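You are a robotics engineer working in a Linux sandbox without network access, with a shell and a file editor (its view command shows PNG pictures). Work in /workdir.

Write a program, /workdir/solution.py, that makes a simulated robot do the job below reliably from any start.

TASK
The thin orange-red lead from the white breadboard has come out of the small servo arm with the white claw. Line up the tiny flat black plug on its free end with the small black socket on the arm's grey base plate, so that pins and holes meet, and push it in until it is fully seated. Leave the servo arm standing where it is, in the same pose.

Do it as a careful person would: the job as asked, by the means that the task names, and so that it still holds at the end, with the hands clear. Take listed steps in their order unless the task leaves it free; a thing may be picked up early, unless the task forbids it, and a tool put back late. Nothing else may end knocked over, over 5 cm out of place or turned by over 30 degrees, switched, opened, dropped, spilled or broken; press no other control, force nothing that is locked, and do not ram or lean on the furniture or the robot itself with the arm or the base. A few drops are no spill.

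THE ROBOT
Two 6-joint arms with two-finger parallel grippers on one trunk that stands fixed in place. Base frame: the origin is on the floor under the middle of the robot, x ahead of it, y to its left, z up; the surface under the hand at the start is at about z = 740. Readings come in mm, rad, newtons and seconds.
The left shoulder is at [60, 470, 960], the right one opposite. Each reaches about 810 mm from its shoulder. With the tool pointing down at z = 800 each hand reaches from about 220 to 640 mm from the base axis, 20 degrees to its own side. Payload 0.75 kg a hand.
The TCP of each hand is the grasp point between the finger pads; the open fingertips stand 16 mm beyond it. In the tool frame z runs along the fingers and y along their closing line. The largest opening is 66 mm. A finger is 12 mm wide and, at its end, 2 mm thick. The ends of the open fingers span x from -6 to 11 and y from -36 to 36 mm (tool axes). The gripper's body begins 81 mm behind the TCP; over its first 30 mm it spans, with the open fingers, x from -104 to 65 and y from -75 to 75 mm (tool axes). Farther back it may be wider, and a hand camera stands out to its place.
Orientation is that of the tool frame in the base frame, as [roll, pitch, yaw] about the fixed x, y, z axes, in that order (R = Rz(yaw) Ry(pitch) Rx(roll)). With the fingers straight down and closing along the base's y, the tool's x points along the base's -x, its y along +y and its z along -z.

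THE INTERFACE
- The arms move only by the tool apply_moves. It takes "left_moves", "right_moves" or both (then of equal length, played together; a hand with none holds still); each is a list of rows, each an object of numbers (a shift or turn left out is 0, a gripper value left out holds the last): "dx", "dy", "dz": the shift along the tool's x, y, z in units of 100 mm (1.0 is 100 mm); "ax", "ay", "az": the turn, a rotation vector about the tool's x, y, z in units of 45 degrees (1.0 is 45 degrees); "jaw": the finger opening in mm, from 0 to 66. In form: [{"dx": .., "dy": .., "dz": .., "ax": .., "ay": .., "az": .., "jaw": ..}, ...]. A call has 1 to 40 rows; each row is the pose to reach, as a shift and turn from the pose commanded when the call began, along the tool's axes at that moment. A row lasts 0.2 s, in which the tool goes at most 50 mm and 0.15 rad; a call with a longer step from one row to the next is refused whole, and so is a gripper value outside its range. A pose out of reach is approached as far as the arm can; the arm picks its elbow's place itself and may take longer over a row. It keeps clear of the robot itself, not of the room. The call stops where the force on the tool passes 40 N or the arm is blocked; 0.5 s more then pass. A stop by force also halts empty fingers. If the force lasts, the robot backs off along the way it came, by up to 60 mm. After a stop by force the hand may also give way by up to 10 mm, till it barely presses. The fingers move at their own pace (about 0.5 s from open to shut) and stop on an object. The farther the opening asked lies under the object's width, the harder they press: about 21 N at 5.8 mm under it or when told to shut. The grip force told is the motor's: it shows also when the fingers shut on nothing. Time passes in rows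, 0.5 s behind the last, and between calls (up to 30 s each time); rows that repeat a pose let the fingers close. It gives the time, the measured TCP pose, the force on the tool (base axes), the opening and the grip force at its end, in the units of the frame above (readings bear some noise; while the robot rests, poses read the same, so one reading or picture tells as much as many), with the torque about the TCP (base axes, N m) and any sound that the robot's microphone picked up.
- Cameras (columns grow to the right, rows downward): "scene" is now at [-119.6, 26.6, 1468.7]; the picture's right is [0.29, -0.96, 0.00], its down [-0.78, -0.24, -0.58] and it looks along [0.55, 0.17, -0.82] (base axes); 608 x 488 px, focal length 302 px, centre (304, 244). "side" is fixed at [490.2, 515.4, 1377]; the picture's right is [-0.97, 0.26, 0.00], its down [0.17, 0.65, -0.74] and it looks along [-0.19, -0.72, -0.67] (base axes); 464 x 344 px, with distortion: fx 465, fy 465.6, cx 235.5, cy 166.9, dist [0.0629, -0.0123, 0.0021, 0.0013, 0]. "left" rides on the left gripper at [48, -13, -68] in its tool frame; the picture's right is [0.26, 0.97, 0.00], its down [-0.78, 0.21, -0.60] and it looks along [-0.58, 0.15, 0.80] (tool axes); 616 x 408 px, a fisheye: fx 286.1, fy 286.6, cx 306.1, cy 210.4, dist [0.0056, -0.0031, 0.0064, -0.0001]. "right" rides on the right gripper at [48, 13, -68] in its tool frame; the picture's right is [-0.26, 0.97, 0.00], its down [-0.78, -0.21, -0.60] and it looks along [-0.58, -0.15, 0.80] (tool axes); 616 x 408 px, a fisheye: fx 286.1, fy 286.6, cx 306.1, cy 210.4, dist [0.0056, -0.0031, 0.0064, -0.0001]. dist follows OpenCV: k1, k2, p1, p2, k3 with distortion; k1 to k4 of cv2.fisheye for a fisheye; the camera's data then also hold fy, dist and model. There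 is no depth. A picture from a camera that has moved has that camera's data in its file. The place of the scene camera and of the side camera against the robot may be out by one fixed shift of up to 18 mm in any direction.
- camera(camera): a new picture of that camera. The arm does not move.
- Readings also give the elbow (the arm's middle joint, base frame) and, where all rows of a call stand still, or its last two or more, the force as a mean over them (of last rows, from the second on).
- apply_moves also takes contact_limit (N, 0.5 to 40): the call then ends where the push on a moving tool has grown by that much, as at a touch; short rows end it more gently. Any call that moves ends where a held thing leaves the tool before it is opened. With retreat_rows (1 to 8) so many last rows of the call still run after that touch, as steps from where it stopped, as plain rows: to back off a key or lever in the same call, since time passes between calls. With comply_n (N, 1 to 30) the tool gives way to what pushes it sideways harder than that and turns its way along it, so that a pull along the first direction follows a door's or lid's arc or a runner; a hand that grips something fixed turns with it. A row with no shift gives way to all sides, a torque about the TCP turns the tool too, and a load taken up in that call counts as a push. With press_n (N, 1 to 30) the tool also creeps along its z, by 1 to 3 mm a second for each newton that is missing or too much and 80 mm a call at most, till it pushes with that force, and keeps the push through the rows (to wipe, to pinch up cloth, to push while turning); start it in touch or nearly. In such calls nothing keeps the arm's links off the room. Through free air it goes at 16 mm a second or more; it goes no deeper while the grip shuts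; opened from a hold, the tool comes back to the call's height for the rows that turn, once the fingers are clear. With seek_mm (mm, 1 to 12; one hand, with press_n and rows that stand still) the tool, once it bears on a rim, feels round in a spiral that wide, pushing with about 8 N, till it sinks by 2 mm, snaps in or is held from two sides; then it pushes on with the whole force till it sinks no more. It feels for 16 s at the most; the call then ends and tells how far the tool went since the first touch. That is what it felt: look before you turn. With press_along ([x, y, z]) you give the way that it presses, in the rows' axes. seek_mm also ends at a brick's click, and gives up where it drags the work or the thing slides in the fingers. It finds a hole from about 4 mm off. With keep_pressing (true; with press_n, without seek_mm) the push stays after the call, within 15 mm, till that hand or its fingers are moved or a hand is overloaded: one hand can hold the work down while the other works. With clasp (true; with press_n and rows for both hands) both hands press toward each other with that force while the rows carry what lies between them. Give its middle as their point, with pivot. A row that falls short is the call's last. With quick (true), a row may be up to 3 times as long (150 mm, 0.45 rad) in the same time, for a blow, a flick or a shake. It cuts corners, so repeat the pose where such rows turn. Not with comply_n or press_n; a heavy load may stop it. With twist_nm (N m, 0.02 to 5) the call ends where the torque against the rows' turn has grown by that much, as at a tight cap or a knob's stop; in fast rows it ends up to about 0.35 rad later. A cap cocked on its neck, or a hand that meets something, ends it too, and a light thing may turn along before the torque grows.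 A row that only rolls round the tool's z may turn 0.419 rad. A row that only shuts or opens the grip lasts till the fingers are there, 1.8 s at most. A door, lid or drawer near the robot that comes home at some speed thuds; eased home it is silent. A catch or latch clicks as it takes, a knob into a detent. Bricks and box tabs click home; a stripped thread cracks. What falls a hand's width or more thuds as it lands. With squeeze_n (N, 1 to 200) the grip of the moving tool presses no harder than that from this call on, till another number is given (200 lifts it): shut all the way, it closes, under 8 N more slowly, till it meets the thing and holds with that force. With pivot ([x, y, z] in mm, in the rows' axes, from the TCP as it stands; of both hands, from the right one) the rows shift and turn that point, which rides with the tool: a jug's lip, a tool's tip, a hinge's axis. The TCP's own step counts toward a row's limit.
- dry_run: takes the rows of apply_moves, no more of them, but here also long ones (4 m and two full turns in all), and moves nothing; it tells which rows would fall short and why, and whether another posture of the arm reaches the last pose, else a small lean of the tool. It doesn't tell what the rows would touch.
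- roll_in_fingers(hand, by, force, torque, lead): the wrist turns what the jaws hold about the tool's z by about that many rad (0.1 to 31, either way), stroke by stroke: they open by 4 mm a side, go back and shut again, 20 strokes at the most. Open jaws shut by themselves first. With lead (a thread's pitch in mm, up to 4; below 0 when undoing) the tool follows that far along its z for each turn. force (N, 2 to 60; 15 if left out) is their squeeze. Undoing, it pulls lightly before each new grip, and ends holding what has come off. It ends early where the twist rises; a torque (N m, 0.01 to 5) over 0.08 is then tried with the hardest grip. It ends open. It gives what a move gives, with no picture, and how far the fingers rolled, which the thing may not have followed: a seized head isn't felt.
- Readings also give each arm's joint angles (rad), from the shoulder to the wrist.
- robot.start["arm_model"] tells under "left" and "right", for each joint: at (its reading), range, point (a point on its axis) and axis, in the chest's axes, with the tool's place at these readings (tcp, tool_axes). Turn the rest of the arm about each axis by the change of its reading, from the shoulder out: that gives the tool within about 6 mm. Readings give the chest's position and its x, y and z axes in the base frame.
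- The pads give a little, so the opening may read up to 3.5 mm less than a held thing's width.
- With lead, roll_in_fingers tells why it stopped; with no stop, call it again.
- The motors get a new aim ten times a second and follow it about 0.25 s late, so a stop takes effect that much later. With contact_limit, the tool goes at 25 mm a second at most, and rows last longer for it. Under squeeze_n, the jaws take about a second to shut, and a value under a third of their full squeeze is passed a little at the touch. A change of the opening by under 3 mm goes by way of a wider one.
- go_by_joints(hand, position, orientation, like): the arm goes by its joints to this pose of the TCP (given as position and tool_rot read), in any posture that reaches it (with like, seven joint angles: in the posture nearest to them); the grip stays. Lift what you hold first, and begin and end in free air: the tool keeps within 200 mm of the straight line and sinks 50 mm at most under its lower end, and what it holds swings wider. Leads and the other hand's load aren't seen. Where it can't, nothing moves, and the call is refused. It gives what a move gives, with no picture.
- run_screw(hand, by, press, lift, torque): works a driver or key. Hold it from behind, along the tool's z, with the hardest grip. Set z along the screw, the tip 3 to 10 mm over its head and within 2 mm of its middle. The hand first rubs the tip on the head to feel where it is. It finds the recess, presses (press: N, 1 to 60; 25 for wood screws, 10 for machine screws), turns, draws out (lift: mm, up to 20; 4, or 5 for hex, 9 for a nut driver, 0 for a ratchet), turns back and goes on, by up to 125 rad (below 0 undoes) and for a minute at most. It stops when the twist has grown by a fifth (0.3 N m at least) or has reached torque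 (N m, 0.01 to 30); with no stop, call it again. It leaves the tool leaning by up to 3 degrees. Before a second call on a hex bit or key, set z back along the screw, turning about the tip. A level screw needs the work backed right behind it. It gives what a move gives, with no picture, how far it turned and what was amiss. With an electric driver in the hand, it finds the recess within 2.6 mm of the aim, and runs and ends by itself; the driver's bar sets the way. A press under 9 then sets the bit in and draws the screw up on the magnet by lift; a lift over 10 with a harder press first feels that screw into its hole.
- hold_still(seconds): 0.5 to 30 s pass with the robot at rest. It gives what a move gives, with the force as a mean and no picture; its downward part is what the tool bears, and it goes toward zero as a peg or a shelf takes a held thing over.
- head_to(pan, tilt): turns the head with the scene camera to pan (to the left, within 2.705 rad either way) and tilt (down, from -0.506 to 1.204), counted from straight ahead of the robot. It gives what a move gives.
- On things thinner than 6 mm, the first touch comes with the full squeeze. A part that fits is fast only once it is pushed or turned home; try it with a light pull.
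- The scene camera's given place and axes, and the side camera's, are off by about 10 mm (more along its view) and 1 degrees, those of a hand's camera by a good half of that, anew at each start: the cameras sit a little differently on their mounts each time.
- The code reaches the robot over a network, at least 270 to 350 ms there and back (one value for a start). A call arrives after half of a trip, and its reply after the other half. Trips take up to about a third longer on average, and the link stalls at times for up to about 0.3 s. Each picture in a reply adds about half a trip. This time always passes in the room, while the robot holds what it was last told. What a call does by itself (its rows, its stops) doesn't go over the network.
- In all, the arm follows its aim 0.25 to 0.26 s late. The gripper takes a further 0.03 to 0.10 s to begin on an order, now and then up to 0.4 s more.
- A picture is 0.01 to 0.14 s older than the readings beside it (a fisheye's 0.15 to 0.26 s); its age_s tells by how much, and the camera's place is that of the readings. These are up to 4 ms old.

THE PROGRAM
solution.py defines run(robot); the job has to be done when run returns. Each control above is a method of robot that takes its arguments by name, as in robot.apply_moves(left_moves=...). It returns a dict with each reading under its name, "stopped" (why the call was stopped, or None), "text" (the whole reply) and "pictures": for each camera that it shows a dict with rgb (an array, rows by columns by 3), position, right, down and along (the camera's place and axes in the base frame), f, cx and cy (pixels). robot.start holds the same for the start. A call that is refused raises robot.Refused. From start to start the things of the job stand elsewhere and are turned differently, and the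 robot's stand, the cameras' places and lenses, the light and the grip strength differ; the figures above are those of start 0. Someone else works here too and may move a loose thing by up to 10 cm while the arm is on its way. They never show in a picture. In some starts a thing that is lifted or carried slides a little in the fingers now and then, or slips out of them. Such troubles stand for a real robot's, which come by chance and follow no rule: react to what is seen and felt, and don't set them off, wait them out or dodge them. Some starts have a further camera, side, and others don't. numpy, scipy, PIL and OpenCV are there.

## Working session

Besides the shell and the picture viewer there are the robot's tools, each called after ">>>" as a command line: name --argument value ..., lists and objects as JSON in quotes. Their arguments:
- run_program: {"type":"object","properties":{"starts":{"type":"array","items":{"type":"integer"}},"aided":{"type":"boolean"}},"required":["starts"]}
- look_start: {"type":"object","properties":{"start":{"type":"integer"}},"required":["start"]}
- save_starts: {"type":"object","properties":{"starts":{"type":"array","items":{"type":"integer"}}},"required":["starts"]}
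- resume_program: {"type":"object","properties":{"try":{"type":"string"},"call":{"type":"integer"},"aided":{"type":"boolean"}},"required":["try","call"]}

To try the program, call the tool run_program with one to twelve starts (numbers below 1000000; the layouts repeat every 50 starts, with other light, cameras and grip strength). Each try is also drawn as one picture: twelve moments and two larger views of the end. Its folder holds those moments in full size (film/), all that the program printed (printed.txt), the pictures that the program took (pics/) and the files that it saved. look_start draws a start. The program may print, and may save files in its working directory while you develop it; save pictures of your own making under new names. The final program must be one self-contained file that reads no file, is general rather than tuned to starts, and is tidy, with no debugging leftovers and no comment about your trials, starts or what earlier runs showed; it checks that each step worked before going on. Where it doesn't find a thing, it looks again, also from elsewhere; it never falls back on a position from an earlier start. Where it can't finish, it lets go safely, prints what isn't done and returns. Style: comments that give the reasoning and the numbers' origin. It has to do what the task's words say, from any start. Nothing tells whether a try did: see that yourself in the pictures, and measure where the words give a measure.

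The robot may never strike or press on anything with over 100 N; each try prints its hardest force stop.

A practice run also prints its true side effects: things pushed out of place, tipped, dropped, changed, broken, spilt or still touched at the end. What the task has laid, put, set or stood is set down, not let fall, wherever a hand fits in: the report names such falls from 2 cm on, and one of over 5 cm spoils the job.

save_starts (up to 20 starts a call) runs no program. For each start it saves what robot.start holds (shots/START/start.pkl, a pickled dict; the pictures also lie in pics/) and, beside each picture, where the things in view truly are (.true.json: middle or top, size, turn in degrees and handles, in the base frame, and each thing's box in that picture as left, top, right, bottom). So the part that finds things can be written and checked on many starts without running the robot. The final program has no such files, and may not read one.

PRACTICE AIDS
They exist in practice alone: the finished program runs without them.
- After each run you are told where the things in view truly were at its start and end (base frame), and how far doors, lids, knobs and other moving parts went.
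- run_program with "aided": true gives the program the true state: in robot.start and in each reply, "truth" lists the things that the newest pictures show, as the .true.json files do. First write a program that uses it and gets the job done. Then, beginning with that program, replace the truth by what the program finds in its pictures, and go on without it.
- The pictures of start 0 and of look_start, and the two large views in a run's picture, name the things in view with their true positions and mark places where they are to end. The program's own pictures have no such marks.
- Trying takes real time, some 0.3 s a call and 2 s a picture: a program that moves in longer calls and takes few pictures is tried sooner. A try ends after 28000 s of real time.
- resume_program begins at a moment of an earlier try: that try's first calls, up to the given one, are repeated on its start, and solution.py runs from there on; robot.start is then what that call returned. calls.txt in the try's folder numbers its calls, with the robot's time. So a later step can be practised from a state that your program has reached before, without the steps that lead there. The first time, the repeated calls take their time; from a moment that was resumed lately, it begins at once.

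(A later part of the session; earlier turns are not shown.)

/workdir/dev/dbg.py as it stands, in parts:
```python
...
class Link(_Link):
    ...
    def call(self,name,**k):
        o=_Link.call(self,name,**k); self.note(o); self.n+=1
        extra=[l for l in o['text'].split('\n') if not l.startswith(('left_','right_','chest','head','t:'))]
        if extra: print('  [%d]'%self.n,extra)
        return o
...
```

>>> run_program --starts '[0,5,7,13,15,17]' --aided true

```text
start 0: the program crashed; ended at 15 s after 10 calls; force stops 0; side effects: none; picture: runs/019_start0/film.png
truly, at the start (base frame, mm): servo lead rig plug middle [517.0, 95.0, 746.0], turned 15.0 degrees; servo claw rig middle [414.0, -9.0, 765.0], turned -151.0 degrees; claw thumb middle [303.0, -95.0, 828.0], turned to 17.5 degrees (shut 0.0, open 35.0); claw finger middle [284.0, -60.0, 828.0], turned to 17.5 degrees (shut 0.0, open 35.0); claw wrist middle [324.0, -53.0, 815.0], turned to 0.0 degrees (shut -75.0, open 75.0); claw boom middle [369.0, -24.0, 826.0], turned to -0.0 degrees (shut -25.0, open 50.0); claw turntable middle [412.0, -6.0, 815.0], turned to -0.0 degrees (shut -75.0, open 75.0); knob board middle [572.0, 237.0, 760.0], turned -52.0 degrees; crocodile clip middle [600.0, 312.0, 800.0], turned -142.0 degrees; claw wire middle [616.0, 294.0, 798.0]; roll wire middle [603.0, 316.0, 793.0]; pan wire middle [605.0, 315.0, 794.0]; servo lead middle [631.0, 162.0, 757.0]; tilt wire middle [649.0, 280.0, 801.0]; crocodile clip middle [659.0, 238.0, 793.0], turned -142.0 degrees
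truly, at the end (base frame, mm): servo lead rig plug middle [517.0, 95.0, 746.0], turned 15.0 degrees; servo claw rig middle [414.0, -9.0, 765.0], turned -151.0 degrees; claw thumb middle [303.0, -95.0, 828.0], turned to 17.5 degrees (shut 0.0, open 35.0); claw boom middle [369.0, -24.0, 826.0], turned to -0.0 degrees (shut -25.0, open 50.0); claw wrist middle [324.0, -53.0, 815.0], turned to 0.0 degrees (shut -75.0, open 75.0); claw finger middle [284.0, -60.0, 828.0], turned to 17.5 degrees (shut 0.0, open 35.0); claw turntable middle [412.0, -6.0, 815.0], turned to -0.0 degrees (shut -75.0, open 75.0); crocodile clip middle [600.0, 312.0, 800.0], turned -142.0 degrees; roll wire middle [603.0, 316.0, 793.0]; pan wire middle [605.0, 315.0, 794.0]; claw wire middle [616.0, 294.0, 798.0]; tilt wire middle [649.0, 280.0, 801.0]; weight disc middle [649.0, 313.0, 768.0], turned -102.0 degrees; knob board middle [572.0, 237.0, 760.0], turned -52.0 degrees; breadboard middle [684.0, 321.0, 806.0], turned -142.0 degrees; fibreboard base plate middle [682.0, 401.0, 742.0], turned -113.0 degrees
truly, parts that move: claw thumb turns from 0 (shut) to 35 (open) degrees: 17.5 at the start, 17.5 to 17.5 on the way, 17.5 at the end; claw finger turns from 0 (shut) to 35 (open) degrees: 17.5 at the start, 17.5 to 17.5 on the way, 17.5 at the end; claw wrist turns from -75 (shut) to 75 (open) degrees: 0 at the start, 0 to 0 on the way, 0 at the end; claw boom turns from -25 (shut) to 50 (open) degrees: -0 at the start, -0 to -0 on the way, -0 at the end; claw turntable turns from -75 (shut) to 75 (open) degrees: -0 at the start, -0 to -0 on the way, -0 at the end
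  [5] ["right joints allow a turn about the tool's z of: [3.142, -2.793]"]
  [6] ["right joints allow a turn about the tool's z of: [3.142, -2.793]"]
  [8] ["right joints allow a turn about the tool's z of: [3.142, -2.793]"]
mount 0.9586206896551724
Traceback (most recent call last):
  File "solution.py", line 727, in run
    S.append(sight(a,B.rig)); r=calib(a,S)
             ~~~~~^^^^^^^^^
  File "solution.py", line 706, in sight
    x,C,sh=fit_outlines([(v,lambda x:T0@from_twist(x)@B,rig_outline(v))],[10,10,10,.06,.06,.06],(12,10,7,5,3,2,2))
           ~~~~~~~~~~~~^^^^^^^^^^^^^^^^^^^^^^^^^^^^^^^^^^^^^^^^^^^^^^^^^^^^^^^^^^^^^^^^^^^^^^^^^^^^^^^^^^^^^^^^^^^
  File "solution.py", line 236, in fit_outlines
    points, tangents = outline(place(x))
                       ~~~~~~~^^^^^^^^^^
  File "solution.py", line 350, in outline
    keep &= np.isinf(hits(eye, view.rays(beside) @ in_camera[:3, :3], RIG)).all(axis=1)
            ~~~~~~~~~~~~~~~~~~~~~~~~~~~~~~~~~~~~~~~~~~~~~~~~~~~~~~~~~~~~~~~~~~~^^^^^^^^
numpy.exceptions.AxisError: axis 1 is out of bounds for array of dimension 1

start 5: the program crashed; ended at 14 s after 10 calls; force stops 0; side effects: none; picture: runs/019_start5/film.png
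truly, at the start (base frame, mm): servo lead rig plug middle [381.0, 77.0, 746.0], turned 31.0 degrees; servo claw rig middle [359.0, -158.0, 765.0], turned 98.0 degrees; claw finger middle [359.0, -18.0, 828.0], turned to 17.5 degrees (shut 0.0, open 35.0); claw turntable middle [363.0, -158.0, 815.0], turned to -0.0 degrees (shut -75.0, open 75.0); claw thumb middle [319.0, -24.0, 828.0], turned to 17.5 degrees (shut 0.0, open 35.0); claw boom middle [361.0, -111.0, 826.0], turned to -0.0 degrees (shut -25.0, open 50.0); claw wrist middle [351.0, -58.0, 815.0], turned to 0.0 degrees (shut -75.0, open 75.0); tilt knob middle [513.0, 219.0, 769.0], turned to -50.0 degrees (shut -150.0, open 150.0); roll knob middle [494.0, 244.0, 769.0], turned to -0.0 degrees (shut -150.0, open 150.0); claw knob middle [533.0, 194.0, 769.0], turned to 0.0 degrees (shut -150.0, open 150.0); pan knob middle [474.0, 269.0, 769.0], turned to 0.0 degrees (shut -150.0, open 150.0); servo lead middle [543.0, 157.0, 761.0]; knob board middle [522.0, 237.0, 760.0], turned -52.0 degrees; crocodile clip middle [550.0, 312.0, 800.0], turned -142.0 degrees; claw wire middle [566.0, 294.0, 798.0]; crocodile clip middle [608.0, 238.0, 793.0], turned -142.0 degrees
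truly, at the end (base frame, mm): servo lead rig plug middle [381.0, 77.0, 746.0], turned 31.0 degrees; servo claw rig middle [359.0, -158.0, 765.0], turned 98.0 degrees; claw turntable middle [363.0, -158.0, 815.0], turned to -0.0 degrees (shut -75.0, open 75.0); claw boom middle [361.0, -111.0, 826.0], turned to -0.0 degrees (shut -25.0, open 50.0); claw wrist middle [351.0, -58.0, 815.0], turned to 0.0 degrees (shut -75.0, open 75.0); claw thumb middle [319.0, -24.0, 828.0], turned to 17.5 degrees (shut 0.0, open 35.0); claw finger middle [359.0, -18.0, 828.0], turned to 17.5 degrees (shut 0.0, open 35.0); crocodile clip middle [550.0, 312.0, 800.0], turned -142.0 degrees; roll wire middle [553.0, 316.0, 793.0]; pan wire middle [555.0, 315.0, 794.0]; claw wire middle [566.0, 294.0, 798.0]; tilt wire middle [599.0, 280.0, 801.0]; weight disc middle [598.0, 313.0, 768.0], turned -102.0 degrees; breadboard middle [634.0, 321.0, 806.0], turned -142.0 degrees; fibreboard base plate middle [632.0, 401.0, 742.0], turned -113.0 degrees; knob board middle [522.0, 237.0, 760.0], turned -52.0 degrees
truly, parts that move: claw finger turns from 0 (shut) to 35 (open) degrees: 17.5 at the start, 17.5 to 17.5 on the way, 17.5 at the end; claw turntable turns from -75 (shut) to 75 (open) degrees: -0 at the start, -0 to -0 on the way, -0 at the end; claw thumb turns from 0 (shut) to 35 (open) degrees: 17.5 at the start, 17.5 to 17.5 on the way, 17.5 at the end; claw boom turns from -25 (shut) to 50 (open) degrees: -0 at the start, -0 to -0 on the way, -0 at the end; claw wrist turns from -75 (shut) to 75 (open) degrees: 0 at the start, 0 to 0 on the way, 0 at the end; tilt knob turns from -150 (shut) to 150 (open) degrees: -50 at the start, -50 to -50 on the way, -50 at the end;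 roll knob turns from -150 (shut) to 150 (open) degrees: -0 at the start, -0 to -0 on the way, -0 at the end; claw knob turns from -150 (shut) to 150 (open) degrees: 0 at the start, 0 to 0 on the way, 0 at the end
  [5] ["right joints allow a turn about the tool's z of: [3.491, -2.618]"]
  [6] ["right joints allow a turn about the tool's z of: [3.491, -2.618]"]
  [8] ["right joints allow a turn about the tool's z of: [3.491, -2.618]"]
mount 0.903448275862069
Traceback (most recent call last):
  File "solution.py", line 727, in run
    S.append(sight(a,B.rig)); r=calib(a,S)
             ~~~~~^^^^^^^^^
  File "solution.py", line 706, in sight
    x,C,sh=fit_outlines([(v,lambda x:T0@from_twist(x)@B,rig_outline(v))],[10,10,10,.06,.06,.06],(12,10,7,5,3,2,2))
           ~~~~~~~~~~~~^^^^^^^^^^^^^^^^^^^^^^^^^^^^^^^^^^^^^^^^^^^^^^^^^^^^^^^^^^^^^^^^^^^^^^^^^^^^^^^^^^^^^^^^^^^
  File "solution.py", line 236, in fit_outlines
    points, tangents = outline(place(x))
                       ~~~~~~~^^^^^^^^^^
  File "solution.py", line 350, in outline
    keep &= np.isinf(hits(eye, view.rays(beside) @ in_camera[:3, :3], RIG)).all(axis=1)
            ~~~~~~~~~~~~~~~~~~~~~~~~~~~~~~~~~~~~~~~~~~~~~~~~~~~~~~~~~~~~~~~~~~~^^^^^^^^
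numpy.exceptions.AxisError: axis 1 is out of bounds for array of dimension 1

start 7: the program crashed; ended at 16 s after 10 calls; force stops 0; side effects: none; picture: runs/019_start7/film.png
truly, at the start (base frame, mm): servo lead rig plug middle [501.0, 182.0, 746.0], turned -157.0 degrees; servo claw rig middle [433.0, 1.0, 765.0], turned 112.0 degrees; claw turntable middle [436.0, 2.0, 815.0], turned to -0.0 degrees (shut -75.0, open 75.0); claw boom middle [424.0, 48.0, 826.0], turned to -0.0 degrees (shut -25.0, open 50.0); claw wrist middle [401.0, 96.0, 815.0], turned to 0.0 degrees (shut -75.0, open 75.0); claw thumb middle [363.0, 122.0, 828.0], turned to 17.5 degrees (shut 0.0, open 35.0); claw finger middle [399.0, 137.0, 828.0], turned to 17.5 degrees (shut 0.0, open 35.0); pan knob middle [524.0, 319.0, 769.0], turned to 0.0 degrees (shut -150.0, open 150.0); roll knob middle [544.0, 294.0, 769.0], turned to -0.0 degrees (shut -150.0, open 150.0); tilt knob middle [563.0, 269.0, 769.0], turned to -50.0 degrees (shut -150.0, open 150.0); claw knob middle [583.0, 244.0, 769.0], turned to 0.0 degrees (shut -150.0, open 150.0); knob board middle [572.0, 287.0, 760.0], turned -52.0 degrees; crocodile clip middle [600.0, 362.0, 800.0], turned -142.0 degrees; claw wire middle [616.0, 344.0, 798.0]; roll wire middle [603.0, 366.0, 793.0]; pan wire middle [605.0, 365.0, 794.0]
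truly, at the end (base frame, mm): servo lead rig plug middle [501.0, 182.0, 746.0], turned -157.0 degrees; servo claw rig middle [433.0, 1.0, 765.0], turned 112.0 degrees; claw turntable middle [436.0, 2.0, 815.0], turned to -0.0 degrees (shut -75.0, open 75.0); claw boom middle [424.0, 48.0, 826.0], turned to -0.0 degrees (shut -25.0, open 50.0); claw wrist middle [401.0, 96.0, 815.0], turned to 0.0 degrees (shut -75.0, open 75.0); claw thumb middle [363.0, 122.0, 828.0], turned to 17.5 degrees (shut 0.0, open 35.0); claw finger middle [399.0, 137.0, 828.0], turned to 17.5 degrees (shut 0.0, open 35.0); pan knob middle [524.0, 319.0, 769.0], turned to 0.0 degrees (shut -150.0, open 150.0); crocodile clip middle [600.0, 362.0, 800.0], turned -142.0 degrees; roll wire middle [603.0, 366.0, 793.0]; pan wire middle [605.0, 365.0, 794.0]; roll knob middle [544.0, 294.0, 769.0], turned to -0.0 degrees (shut -150.0, open 150.0); claw wire middle [616.0, 344.0, 798.0]; tilt knob middle [563.0, 269.0, 769.0], turned to -50.0 degrees (shut -150.0, open 150.0); knob board middle [572.0, 287.0, 760.0], turned -52.0 degrees; tilt wire middle [649.0, 330.0, 801.0]
truly, parts that move: claw turntable turns from -75 (shut) to 75 (open) degrees: -0 at the start, -0 to -0 on the way, -0 at the end; claw boom turns from -25 (shut) to 50 (open) degrees: -0 at the start, -0 to -0 on the way, -0 at the end; claw wrist turns from -75 (shut) to 75 (open) degrees: 0 at the start, 0 to 0 on the way, 0 at the end; claw thumb turns from 0 (shut) to 35 (open) degrees: 17.5 at the start, 17.5 to 17.5 on the way, 17.5 at the end; claw finger turns from 0 (shut) to 35 (open) degrees: 17.5 at the start, 17.5 to 17.5 on the way, 17.5 at the end; pan knob turns from -150 (shut) to 150 (open) degrees: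 0 at the start, 0 to 0 on the way, 0 at the end; roll knob turns from -150 (shut) to 150 (open) degrees: -0 at the start, -0 to -0 on the way, -0 at the end; tilt knob turns from -150 (shut) to 150 (open) degrees: -50 at the start, -50 to -50 on the way, -50 at the end
  [5] ["right joints allow a turn about the tool's z of: [3.142, -2.793]"]
  [6] ["right joints allow a turn about the tool's z of: [3.142, -2.793]"]
  [8] ["right joints allow a turn about the tool's z of: [3.142, -2.793]"]
mount 0.8758620689655172
Traceback (most recent call last):
  File "solution.py", line 727, in run
    S.append(sight(a,B.rig)); r=calib(a,S)
             ~~~~~^^^^^^^^^
  File "solution.py", line 706, in sight
    x,C,sh=fit_outlines([(v,lambda x:T0@from_twist(x)@B,rig_outline(v))],[10,10,10,.06,.06,.06],(12,10,7,5,3,2,2))
           ~~~~~~~~~~~~^^^^^^^^^^^^^^^^^^^^^^^^^^^^^^^^^^^^^^^^^^^^^^^^^^^^^^^^^^^^^^^^^^^^^^^^^^^^^^^^^^^^^^^^^^^
  File "solution.py", line 236, in fit_outlines
    points, tangents = outline(place(x))
                       ~~~~~~~^^^^^^^^^^
  File "solution.py", line 350, in outline
    keep &= np.isinf(hits(eye, view.rays(beside) @ in_camera[:3, :3], RIG)).all(axis=1)
            ~~~~~~~~~~~~~~~~~~~~~~~~~~~~~~~~~~~~~~~~~~~~~~~~~~~~~~~~~~~~~~~~~~~^^^^^^^^
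numpy.exceptions.AxisError: axis 1 is out of bounds for array of dimension 1

start 13: the program crashed; ended at 15 s after 10 calls; force stops 0; side effects: none; picture: runs/019_start13/film.png
truly, at the start (base frame, mm): servo lead rig plug middle [334.0, -57.0, 747.0], turned 102.0 degrees; servo claw rig middle [459.0, -60.0, 765.0], turned -50.0 degrees; claw finger middle [533.0, -179.0, 828.0], turned to 17.5 degrees (shut 0.0, open 35.0); claw boom middle [482.0, -102.0, 826.0], turned to -0.0 degrees (shut -25.0, open 50.0); claw wrist middle [518.0, -141.0, 815.0], turned to 0.0 degrees (shut -75.0, open 75.0); claw thumb middle [563.0, -154.0, 828.0], turned to 17.5 degrees (shut 0.0, open 35.0); claw turntable middle [456.0, -62.0, 815.0], turned to -0.0 degrees (shut -75.0, open 75.0); servo lead middle [536.0, 91.0, 766.0]; pan knob middle [524.0, 219.0, 769.0], turned to 0.0 degrees (shut -150.0, open 150.0); roll knob middle [544.0, 194.0, 769.0], turned to -0.0 degrees (shut -150.0, open 150.0); tilt knob middle [563.0, 169.0, 769.0], turned to -50.0 degrees (shut -150.0, open 150.0); claw knob middle [583.0, 144.0, 769.0], turned to 0.0 degrees (shut -150.0, open 150.0); knob board middle [572.0, 187.0, 760.0], turned -52.0 degrees; crocodile clip middle [600.0, 262.0, 800.0], turned -142.0 degrees
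truly, at the end (base frame, mm): servo lead rig plug middle [334.0, -57.0, 747.0], turned 102.0 degrees; servo claw rig middle [459.0, -60.0, 765.0], turned -50.0 degrees; claw boom middle [482.0, -102.0, 826.0], turned to -0.0 degrees (shut -25.0, open 50.0); claw turntable middle [456.0, -62.0, 815.0], turned to -0.0 degrees (shut -75.0, open 75.0); claw wrist middle [518.0, -141.0, 815.0], turned to 0.0 degrees (shut -75.0, open 75.0); claw finger middle [533.0, -179.0, 828.0], turned to 17.5 degrees (shut 0.0, open 35.0); claw thumb middle [563.0, -154.0, 828.0], turned to 17.5 degrees (shut 0.0, open 35.0); servo lead middle [536.0, 91.0, 766.0]; claw knob middle [583.0, 144.0, 769.0], turned to 0.0 degrees (shut -150.0, open 150.0); crocodile clip middle [600.0, 262.0, 800.0], turned -142.0 degrees; roll wire middle [603.0, 266.0, 793.0]; pan wire middle [605.0, 265.0, 794.0]; tilt knob middle [563.0, 169.0, 769.0], turned to -50.0 degrees (shut -150.0, open 150.0); claw wire middle [616.0, 244.0, 798.0]; knob board middle [572.0, 187.0, 760.0], turned -52.0 degrees; weight disc middle [648.0, 263.0, 768.0], turned -102.0 degrees
truly, parts that move: claw finger turns from 0 (shut) to 35 (open) degrees: 17.5 at the start, 17.5 to 17.5 on the way, 17.5 at the end; claw boom turns from -25 (shut) to 50 (open) degrees: -0 at the start, -0 to -0 on the way, -0 at the end; claw wrist turns from -75 (shut) to 75 (open) degrees: 0 at the start, 0 to 0 on the way, 0 at the end; claw thumb turns from 0 (shut) to 35 (open) degrees: 17.5 at the start, 17.5 to 17.5 on the way, 17.5 at the end; claw turntable turns from -75 (shut) to 75 (open) degrees: -0 at the start, -0 to -0 on the way, -0 at the end; pan knob turns from -150 (shut) to 150 (open) degrees: 0 at the start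, 0 to 0 on the way, 0 at the end; roll knob turns from -150 (shut) to 150 (open) degrees: -0 at the start, -0 to -0 on the way, -0 at the end; tilt knob turns from -150 (shut) to 150 (open) degrees: -50 at the start, -50 to -50 on the way, -50 at the end
  [5] ["right joints allow a turn about the tool's z of: [2.967, -2.967]"]
  [6] ["right joints allow a turn about the tool's z of: [2.967, -2.967]"]
  [8] ["right joints allow a turn about the tool's z of: [2.967, -2.967]"]
mount 0.9655172413793104
Traceback (most recent call last):
  File "solution.py", line 727, in run
    S.append(sight(a,B.rig)); r=calib(a,S)
             ~~~~~^^^^^^^^^
  File "solution.py", line 706, in sight
    x,C,sh=fit_outlines([(v,lambda x:T0@from_twist(x)@B,rig_outline(v))],[10,10,10,.06,.06,.06],(12,10,7,5,3,2,2))
           ~~~~~~~~~~~~^^^^^^^^^^^^^^^^^^^^^^^^^^^^^^^^^^^^^^^^^^^^^^^^^^^^^^^^^^^^^^^^^^^^^^^^^^^^^^^^^^^^^^^^^^^
  File "solution.py", line 236, in fit_outlines
    points, tangents = outline(place(x))
                       ~~~~~~~^^^^^^^^^^
  File "solution.py", line 350, in outline
    keep &= np.isinf(hits(eye, view.rays(beside) @ in_camera[:3, :3], RIG)).all(axis=1)
            ~~~~~~~~~~~~~~~~~~~~~~~~~~~~~~~~~~~~~~~~~~~~~~~~~~~~~~~~~~~~~~~~~~~^^^^^^^^
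numpy.exceptions.AxisError: axis 1 is out of bounds for array of dimension 1

start 15: the program crashed; ended at 15 s after 10 calls; force stops 0; side effects: none; picture: runs/019_start15/film.png
truly, at the start (base frame, mm): servo lead rig plug middle [320.0, 96.0, 746.0], turned -55.0 degrees; servo claw rig middle [473.0, -77.0, 765.0], turned -105.0 degrees; claw finger middle [418.0, -206.0, 828.0], turned to 17.5 degrees (shut 0.0, open 35.0); claw boom middle [452.0, -120.0, 826.0], turned to -0.0 degrees (shut -25.0, open 50.0); claw wrist middle [441.0, -172.0, 815.0], turned to 0.0 degrees (shut -75.0, open 75.0); claw thumb middle [457.0, -216.0, 828.0], turned to 17.5 degrees (shut 0.0, open 35.0); claw turntable middle [470.0, -76.0, 815.0], turned to -0.0 degrees (shut -75.0, open 75.0); servo lead middle [527.0, 222.0, 765.0]; roll knob middle [544.0, 294.0, 769.0], turned to -0.0 degrees (shut -150.0, open 150.0); pan knob middle [524.0, 319.0, 769.0], turned to 0.0 degrees (shut -150.0, open 150.0); tilt knob middle [563.0, 269.0, 769.0], turned to -50.0 degrees (shut -150.0, open 150.0); claw knob middle [583.0, 244.0, 769.0], turned to 0.0 degrees (shut -150.0, open 150.0); knob board middle [572.0, 287.0, 760.0], turned -52.0 degrees; crocodile clip middle [600.0, 362.0, 800.0], turned -142.0 degrees; claw wire middle [616.0, 344.0, 798.0]; pan wire middle [605.0, 365.0, 794.0]
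truly, at the end (base frame, mm): servo lead rig plug middle [320.0, 96.0, 746.0], turned -55.0 degrees; servo claw rig middle [473.0, -77.0, 765.0], turned -105.0 degrees; claw boom middle [452.0, -120.0, 826.0], turned to -0.0 degrees (shut -25.0, open 50.0); claw finger middle [418.0, -206.0, 828.0], turned to 17.5 degrees (shut 0.0, open 35.0); claw wrist middle [441.0, -172.0, 815.0], turned to 0.0 degrees (shut -75.0, open 75.0); claw thumb middle [457.0, -216.0, 828.0], turned to 17.5 degrees (shut 0.0, open 35.0); claw turntable middle [470.0, -76.0, 815.0], turned to -0.0 degrees (shut -75.0, open 75.0); crocodile clip middle [600.0, 362.0, 800.0], turned -142.0 degrees; claw wire middle [616.0, 344.0, 798.0]; tilt knob middle [563.0, 269.0, 769.0], turned to -50.0 degrees (shut -150.0, open 150.0); knob board middle [572.0, 287.0, 760.0], turned -52.0 degrees; tilt wire middle [649.0, 330.0, 801.0]; weight disc middle [649.0, 363.0, 768.0], turned -102.0 degrees; servo lead middle [527.0, 222.0, 765.0]; breadboard middle [684.0, 371.0, 806.0], turned -142.0 degrees; claw knob middle [583.0, 244.0, 769.0], turned to 0.0 degrees (shut -150.0, open 150.0)
truly, parts that move: claw finger turns from 0 (shut) to 35 (open) degrees: 17.5 at the start, 17.5 to 17.5 on the way, 17.5 at the end; claw boom turns from -25 (shut) to 50 (open) degrees: -0 at the start, -0 to -0 on the way, -0 at the end; claw wrist turns from -75 (shut) to 75 (open) degrees: 0 at the start, 0 to 0 on the way, 0 at the end; claw thumb turns from 0 (shut) to 35 (open) degrees: 17.5 at the start, 17.5 to 17.5 on the way, 17.5 at the end; claw turntable turns from -75 (shut) to 75 (open) degrees: -0 at the start, -0 to -0 on the way, -0 at the end; roll knob turns from -150 (shut) to 150 (open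) degrees: -0 at the start, -0 to -0 on the way, -0 at the end; pan knob turns from -150 (shut) to 150 (open) degrees: 0 at the start, 0 to 0 on the way, 0 at the end; tilt knob turns from -150 (shut) to 150 (open) degrees: -50 at the start, -50 to -50 on the way, -50 at the end
  [5] ["right joints allow a turn about the tool's z of: [2.967, -2.967]"]
  [6] ["right joints allow a turn about the tool's z of: [2.967, -2.967]"]
  [8] ["right joints allow a turn about the tool's z of: [2.967, -2.967]"]
mount 0.9724137931034482
Traceback (most recent call last):
  File "solution.py", line 727, in run
    S.append(sight(a,B.rig)); r=calib(a,S)
             ~~~~~^^^^^^^^^
  File "solution.py", line 706, in sight
    x,C,sh=fit_outlines([(v,lambda x:T0@from_twist(x)@B,rig_outline(v))],[10,10,10,.06,.06,.06],(12,10,7,5,3,2,2))
           ~~~~~~~~~~~~^^^^^^^^^^^^^^^^^^^^^^^^^^^^^^^^^^^^^^^^^^^^^^^^^^^^^^^^^^^^^^^^^^^^^^^^^^^^^^^^^^^^^^^^^^^
  File "solution.py", line 236, in fit_outlines
    points, tangents = outline(place(x))
                       ~~~~~~~^^^^^^^^^^
  File "solution.py", line 350, in outline
    keep &= np.isinf(hits(eye, view.rays(beside) @ in_camera[:3, :3], RIG)).all(axis=1)
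            ~~~~~~~~~~~~~~~~~~~~~~~~~~~~~~~~~~~~~~~~~~~~~~~~~~~~~~~~~~~~~~~~~~~^^^^^^^^
numpy.exceptions.AxisError: axis 1 is out of bounds for array of dimension 1

start 17: the program crashed; ended at 14 s after 10 calls; force stops 0; side effects: none; picture: runs/019_start17/film.png
truly, at the start (base frame, mm): servo lead rig plug middle [347.0, -22.0, 746.0], turned -37.0 degrees; servo claw rig middle [447.0, -98.0, 765.0], turned -148.0 degrees; claw finger middle [319.0, -154.0, 828.0], turned to 17.5 degrees (shut 0.0, open 35.0); claw thumb middle [339.0, -188.0, 828.0], turned to 17.5 degrees (shut 0.0, open 35.0); claw boom middle [402.0, -115.0, 826.0], turned to -0.0 degrees (shut -25.0, open 50.0); claw turntable middle [445.0, -95.0, 815.0], turned to -0.0 degrees (shut -75.0, open 75.0); claw wrist middle [358.0, -145.0, 815.0], turned to 0.0 degrees (shut -75.0, open 75.0); servo lead middle [536.0, 118.0, 766.0]; pan knob middle [524.0, 219.0, 769.0], turned to 0.0 degrees (shut -150.0, open 150.0); knob board middle [572.0, 187.0, 760.0], turned -52.0 degrees; crocodile clip middle [600.0, 262.0, 800.0], turned -142.0 degrees; claw wire middle [616.0, 244.0, 798.0]; roll wire middle [603.0, 266.0, 793.0]; pan wire middle [605.0, 265.0, 794.0]; crocodile clip middle [659.0, 188.0, 793.0], turned -142.0 degrees; tilt wire middle [649.0, 230.0, 801.0]
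truly, at the end (base frame, mm): servo lead rig plug middle [347.0, -22.0, 746.0], turned -37.0 degrees; servo claw rig middle [447.0, -98.0, 765.0], turned -148.0 degrees; claw thumb middle [339.0, -188.0, 828.0], turned to 17.5 degrees (shut 0.0, open 35.0); claw finger middle [319.0, -154.0, 828.0], turned to 17.5 degrees (shut 0.0, open 35.0); claw wrist middle [358.0, -145.0, 815.0], turned to 0.0 degrees (shut -75.0, open 75.0); claw boom middle [402.0, -115.0, 826.0], turned to -0.0 degrees (shut -25.0, open 50.0); claw turntable middle [445.0, -95.0, 815.0], turned to -0.0 degrees (shut -75.0, open 75.0); crocodile clip middle [600.0, 262.0, 800.0], turned -142.0 degrees; roll wire middle [603.0, 266.0, 793.0]; servo lead middle [536.0, 118.0, 766.0]; pan wire middle [605.0, 265.0, 794.0]; claw wire middle [616.0, 244.0, 798.0]; weight disc middle [649.0, 263.0, 768.0], turned -102.0 degrees; tilt wire middle [649.0, 230.0, 801.0]; breadboard middle [684.0, 271.0, 806.0], turned -142.0 degrees; fibreboard base plate middle [682.0, 351.0, 742.0], turned -113.0 degrees
truly, parts that move: claw finger turns from 0 (shut) to 35 (open) degrees: 17.5 at the start, 17.5 to 17.5 on the way, 17.5 at the end; claw thumb turns from 0 (shut) to 35 (open) degrees: 17.5 at the start, 17.5 to 17.5 on the way, 17.5 at the end; claw boom turns from -25 (shut) to 50 (open) degrees: -0 at the start, -0 to -0 on the way, -0 at the end; claw turntable turns from -75 (shut) to 75 (open) degrees: -0 at the start, -0 to -0 on the way, -0 at the end; claw wrist turns from -75 (shut) to 75 (open) degrees: 0 at the start, 0 to 0 on the way, 0 at the end; pan knob turns from -150 (shut) to 150 (open) degrees: 0 at the start, 0 to 0 on the way, 0 at the end
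  [5] ["right joints allow a turn about the tool's z of: [2.967, -2.967]"]
  [6] ["right joints allow a turn about the tool's z of: [2.967, -2.967]"]
  [8] ["right joints allow a turn about the tool's z of: [2.967, -2.967]"]
mount 0.9172413793103448
Traceback (most recent call last):
  File "solution.py", line 727, in run
    S.append(sight(a,B.rig)); r=calib(a,S)
             ~~~~~^^^^^^^^^
  File "solution.py", line 706, in sight
    x,C,sh=fit_outlines([(v,lambda x:T0@from_twist(x)@B,rig_outline(v))],[10,10,10,.06,.06,.06],(12,10,7,5,3,2,2))
           ~~~~~~~~~~~~^^^^^^^^^^^^^^^^^^^^^^^^^^^^^^^^^^^^^^^^^^^^^^^^^^^^^^^^^^^^^^^^^^^^^^^^^^^^^^^^^^^^^^^^^^^
  File "solution.py", line 236, in fit_outlines
    points, tangents = outline(place(x))
                       ~~~~~~~^^^^^^^^^^
  File "solution.py", line 350, in outline
    keep &= np.isinf(hits(eye, view.rays(beside) @ in_camera[:3, :3], RIG)).all(axis=1)
            ~~~~~~~~~~~~~~~~~~~~~~~~~~~~~~~~~~~~~~~~~~~~~~~~~~~~~~~~~~~~~~~~~~~^^^^^^^^
numpy.exceptions.AxisError: axis 1 is out of bounds for array of dimension 1
```

```bash
cd /workdir/dev; sed -i 's/in_camera\[:3, :3\], RIG)).all(axis=1)/in_camera[:3, :3], RIG))/' src/30_rig.py; sed -i "s/('left_','right_','chest','head','t:'))\]/('left_','right_','chest','head','t:','left joints allow','right joints allow'))]/" dbg.py; cat src/*.py dbg.py y1.py > ../solution.py
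```

```text
(no output)
```

>>> run_program --starts '[15]' --aided true

```text
start 15: the program ran to its end; ended at 101 s after 48 calls; force stops 0; side effects: none; picture: runs/020_start15/film.png
truly, at the start (base frame, mm): servo lead rig plug middle [320.0, 96.0, 746.0], turned -55.0 degrees; servo claw rig middle [473.0, -77.0, 765.0], turned -105.0 degrees; claw finger middle [418.0, -206.0, 828.0], turned to 17.5 degrees (shut 0.0, open 35.0); claw boom middle [452.0, -120.0, 826.0], turned to -0.0 degrees (shut -25.0, open 50.0); claw wrist middle [441.0, -172.0, 815.0], turned to 0.0 degrees (shut -75.0, open 75.0); claw thumb middle [457.0, -216.0, 828.0], turned to 17.5 degrees (shut 0.0, open 35.0); claw turntable middle [470.0, -76.0, 815.0], turned to -0.0 degrees (shut -75.0, open 75.0); servo lead middle [527.0, 222.0, 765.0]; roll knob middle [544.0, 294.0, 769.0], turned to -0.0 degrees (shut -150.0, open 150.0); pan knob middle [524.0, 319.0, 769.0], turned to 0.0 degrees (shut -150.0, open 150.0); tilt knob middle [563.0, 269.0, 769.0], turned to -50.0 degrees (shut -150.0, open 150.0); claw knob middle [583.0, 244.0, 769.0], turned to 0.0 degrees (shut -150.0, open 150.0); knob board middle [572.0, 287.0, 760.0], turned -52.0 degrees; crocodile clip middle [600.0, 362.0, 800.0], turned -142.0 degrees; claw wire middle [616.0, 344.0, 798.0]; pan wire middle [605.0, 365.0, 794.0]
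truly, at the end (base frame, mm): servo lead rig plug middle [320.0, 96.0, 746.0], turned -55.0 degrees; servo claw rig middle [473.0, -77.0, 765.0], turned -105.0 degrees; crocodile clip middle [600.0, 362.0, 800.0], turned -142.0 degrees; claw thumb middle [457.0, -216.0, 828.0], turned to 17.5 degrees (shut 0.0, open 35.0); stripboard middle [525.0, -595.0, 748.0], turned -84.0 degrees; claw finger middle [418.0, -206.0, 828.0], turned to 17.5 degrees (shut 0.0, open 35.0); claw wire middle [616.0, 344.0, 798.0]; tilt knob middle [563.0, 269.0, 769.0], turned to -50.0 degrees (shut -150.0, open 150.0); claw wrist middle [441.0, -172.0, 815.0], turned to 0.0 degrees (shut -75.0, open 75.0); knob board middle [572.0, 287.0, 760.0], turned -52.0 degrees; tilt wire middle [649.0, 330.0, 801.0]; pliers middle [607.0, -616.0, 748.0], turned -94.0 degrees; weight disc middle [649.0, 363.0, 768.0], turned -102.0 degrees; servo lead middle [527.0, 222.0, 765.0]; breadboard middle [684.0, 371.0, 806.0], turned -142.0 degrees; claw knob middle [583.0, 244.0, 769.0], turned to 0.0 degrees (shut -150.0, open 150.0)
truly, parts that move: claw finger turns from 0 (shut) to 35 (open) degrees: 17.5 at the start, 17.5 to 17.5 on the way, 17.5 at the end; claw boom turns from -25 (shut) to 50 (open) degrees: -0 at the start, -0 to -0 on the way, -0 at the end; claw wrist turns from -75 (shut) to 75 (open) degrees: 0 at the start, 0 to 0 on the way, 0 at the end; claw thumb turns from 0 (shut) to 35 (open) degrees: 17.5 at the start, 17.5 to 17.5 on the way, 17.5 at the end; claw turntable turns from -75 (shut) to 75 (open) degrees: -0 at the start, -0 to -0 on the way, -0 at the end; roll knob turns from -150 (shut) to 150 (open) degrees: -0 at the start, -0 to -0 on the way, -0 at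 the end; pan knob turns from -150 (shut) to 150 (open) degrees: 0 at the start, 0 to 0 on the way, 0 at the end; tilt knob turns from -150 (shut) to 150 (open) degrees: -50 at the start, -50 to -50 on the way, -50 at the end
mount 0.9793103448275862
sight 0.61 [ 2.65 -0.4  -0.  ] [-1.43  1.72 -2.87] [ 0.03 -0.56 -0.59] 0.95
sight 0.57 [-3.31 -1.95 -0.  ] [ 2.83 -0.11  2.09] [-0.64 -0.12 -0.53] 0.85
sight 0.69 [-0. -0. -0.] [0.22 0.21 0.63] [-0.29  0.1   0.06] 0.94
sight 0.64 [-0.46  1.49 -0.  ] [-0.22 -0.23  0.36] [ 0.05 -0.27 -0.17] 0.94
right [-0.17 -0.21  0.33  0.77 -0.61 -1.43] [ 0.31 -0.13 -1.34] 1.9811438575428406
mount 0.8896551724137931
sight 0.66 [-0.68 -1.05 -0.  ] [ 2.36  1.23 -1.76] [ 0.99  1.63 -1.18] 0.9
sight 0.67 [-0.22 -6.94 -0.  ] [-0.    5.8  -3.08] [-0.84  0.22 -0.41] 0.98
sight 0.59 [-3.95  1.01 -0.  ] [ 2.53  0.53 -0.28] [0.36 0.31 0.65] 0.9
sight 0.64 [-2.11  0.76 -0.  ] [1.92 0.21 0.  ] [0.08 0.41 0.33] 0.84
left [-0.53 -0.09  0.12  1.61  0.11  0.28] [ 0.32  0.25 -0.86] 1.5456404850279384
F 27.89300987702833
```

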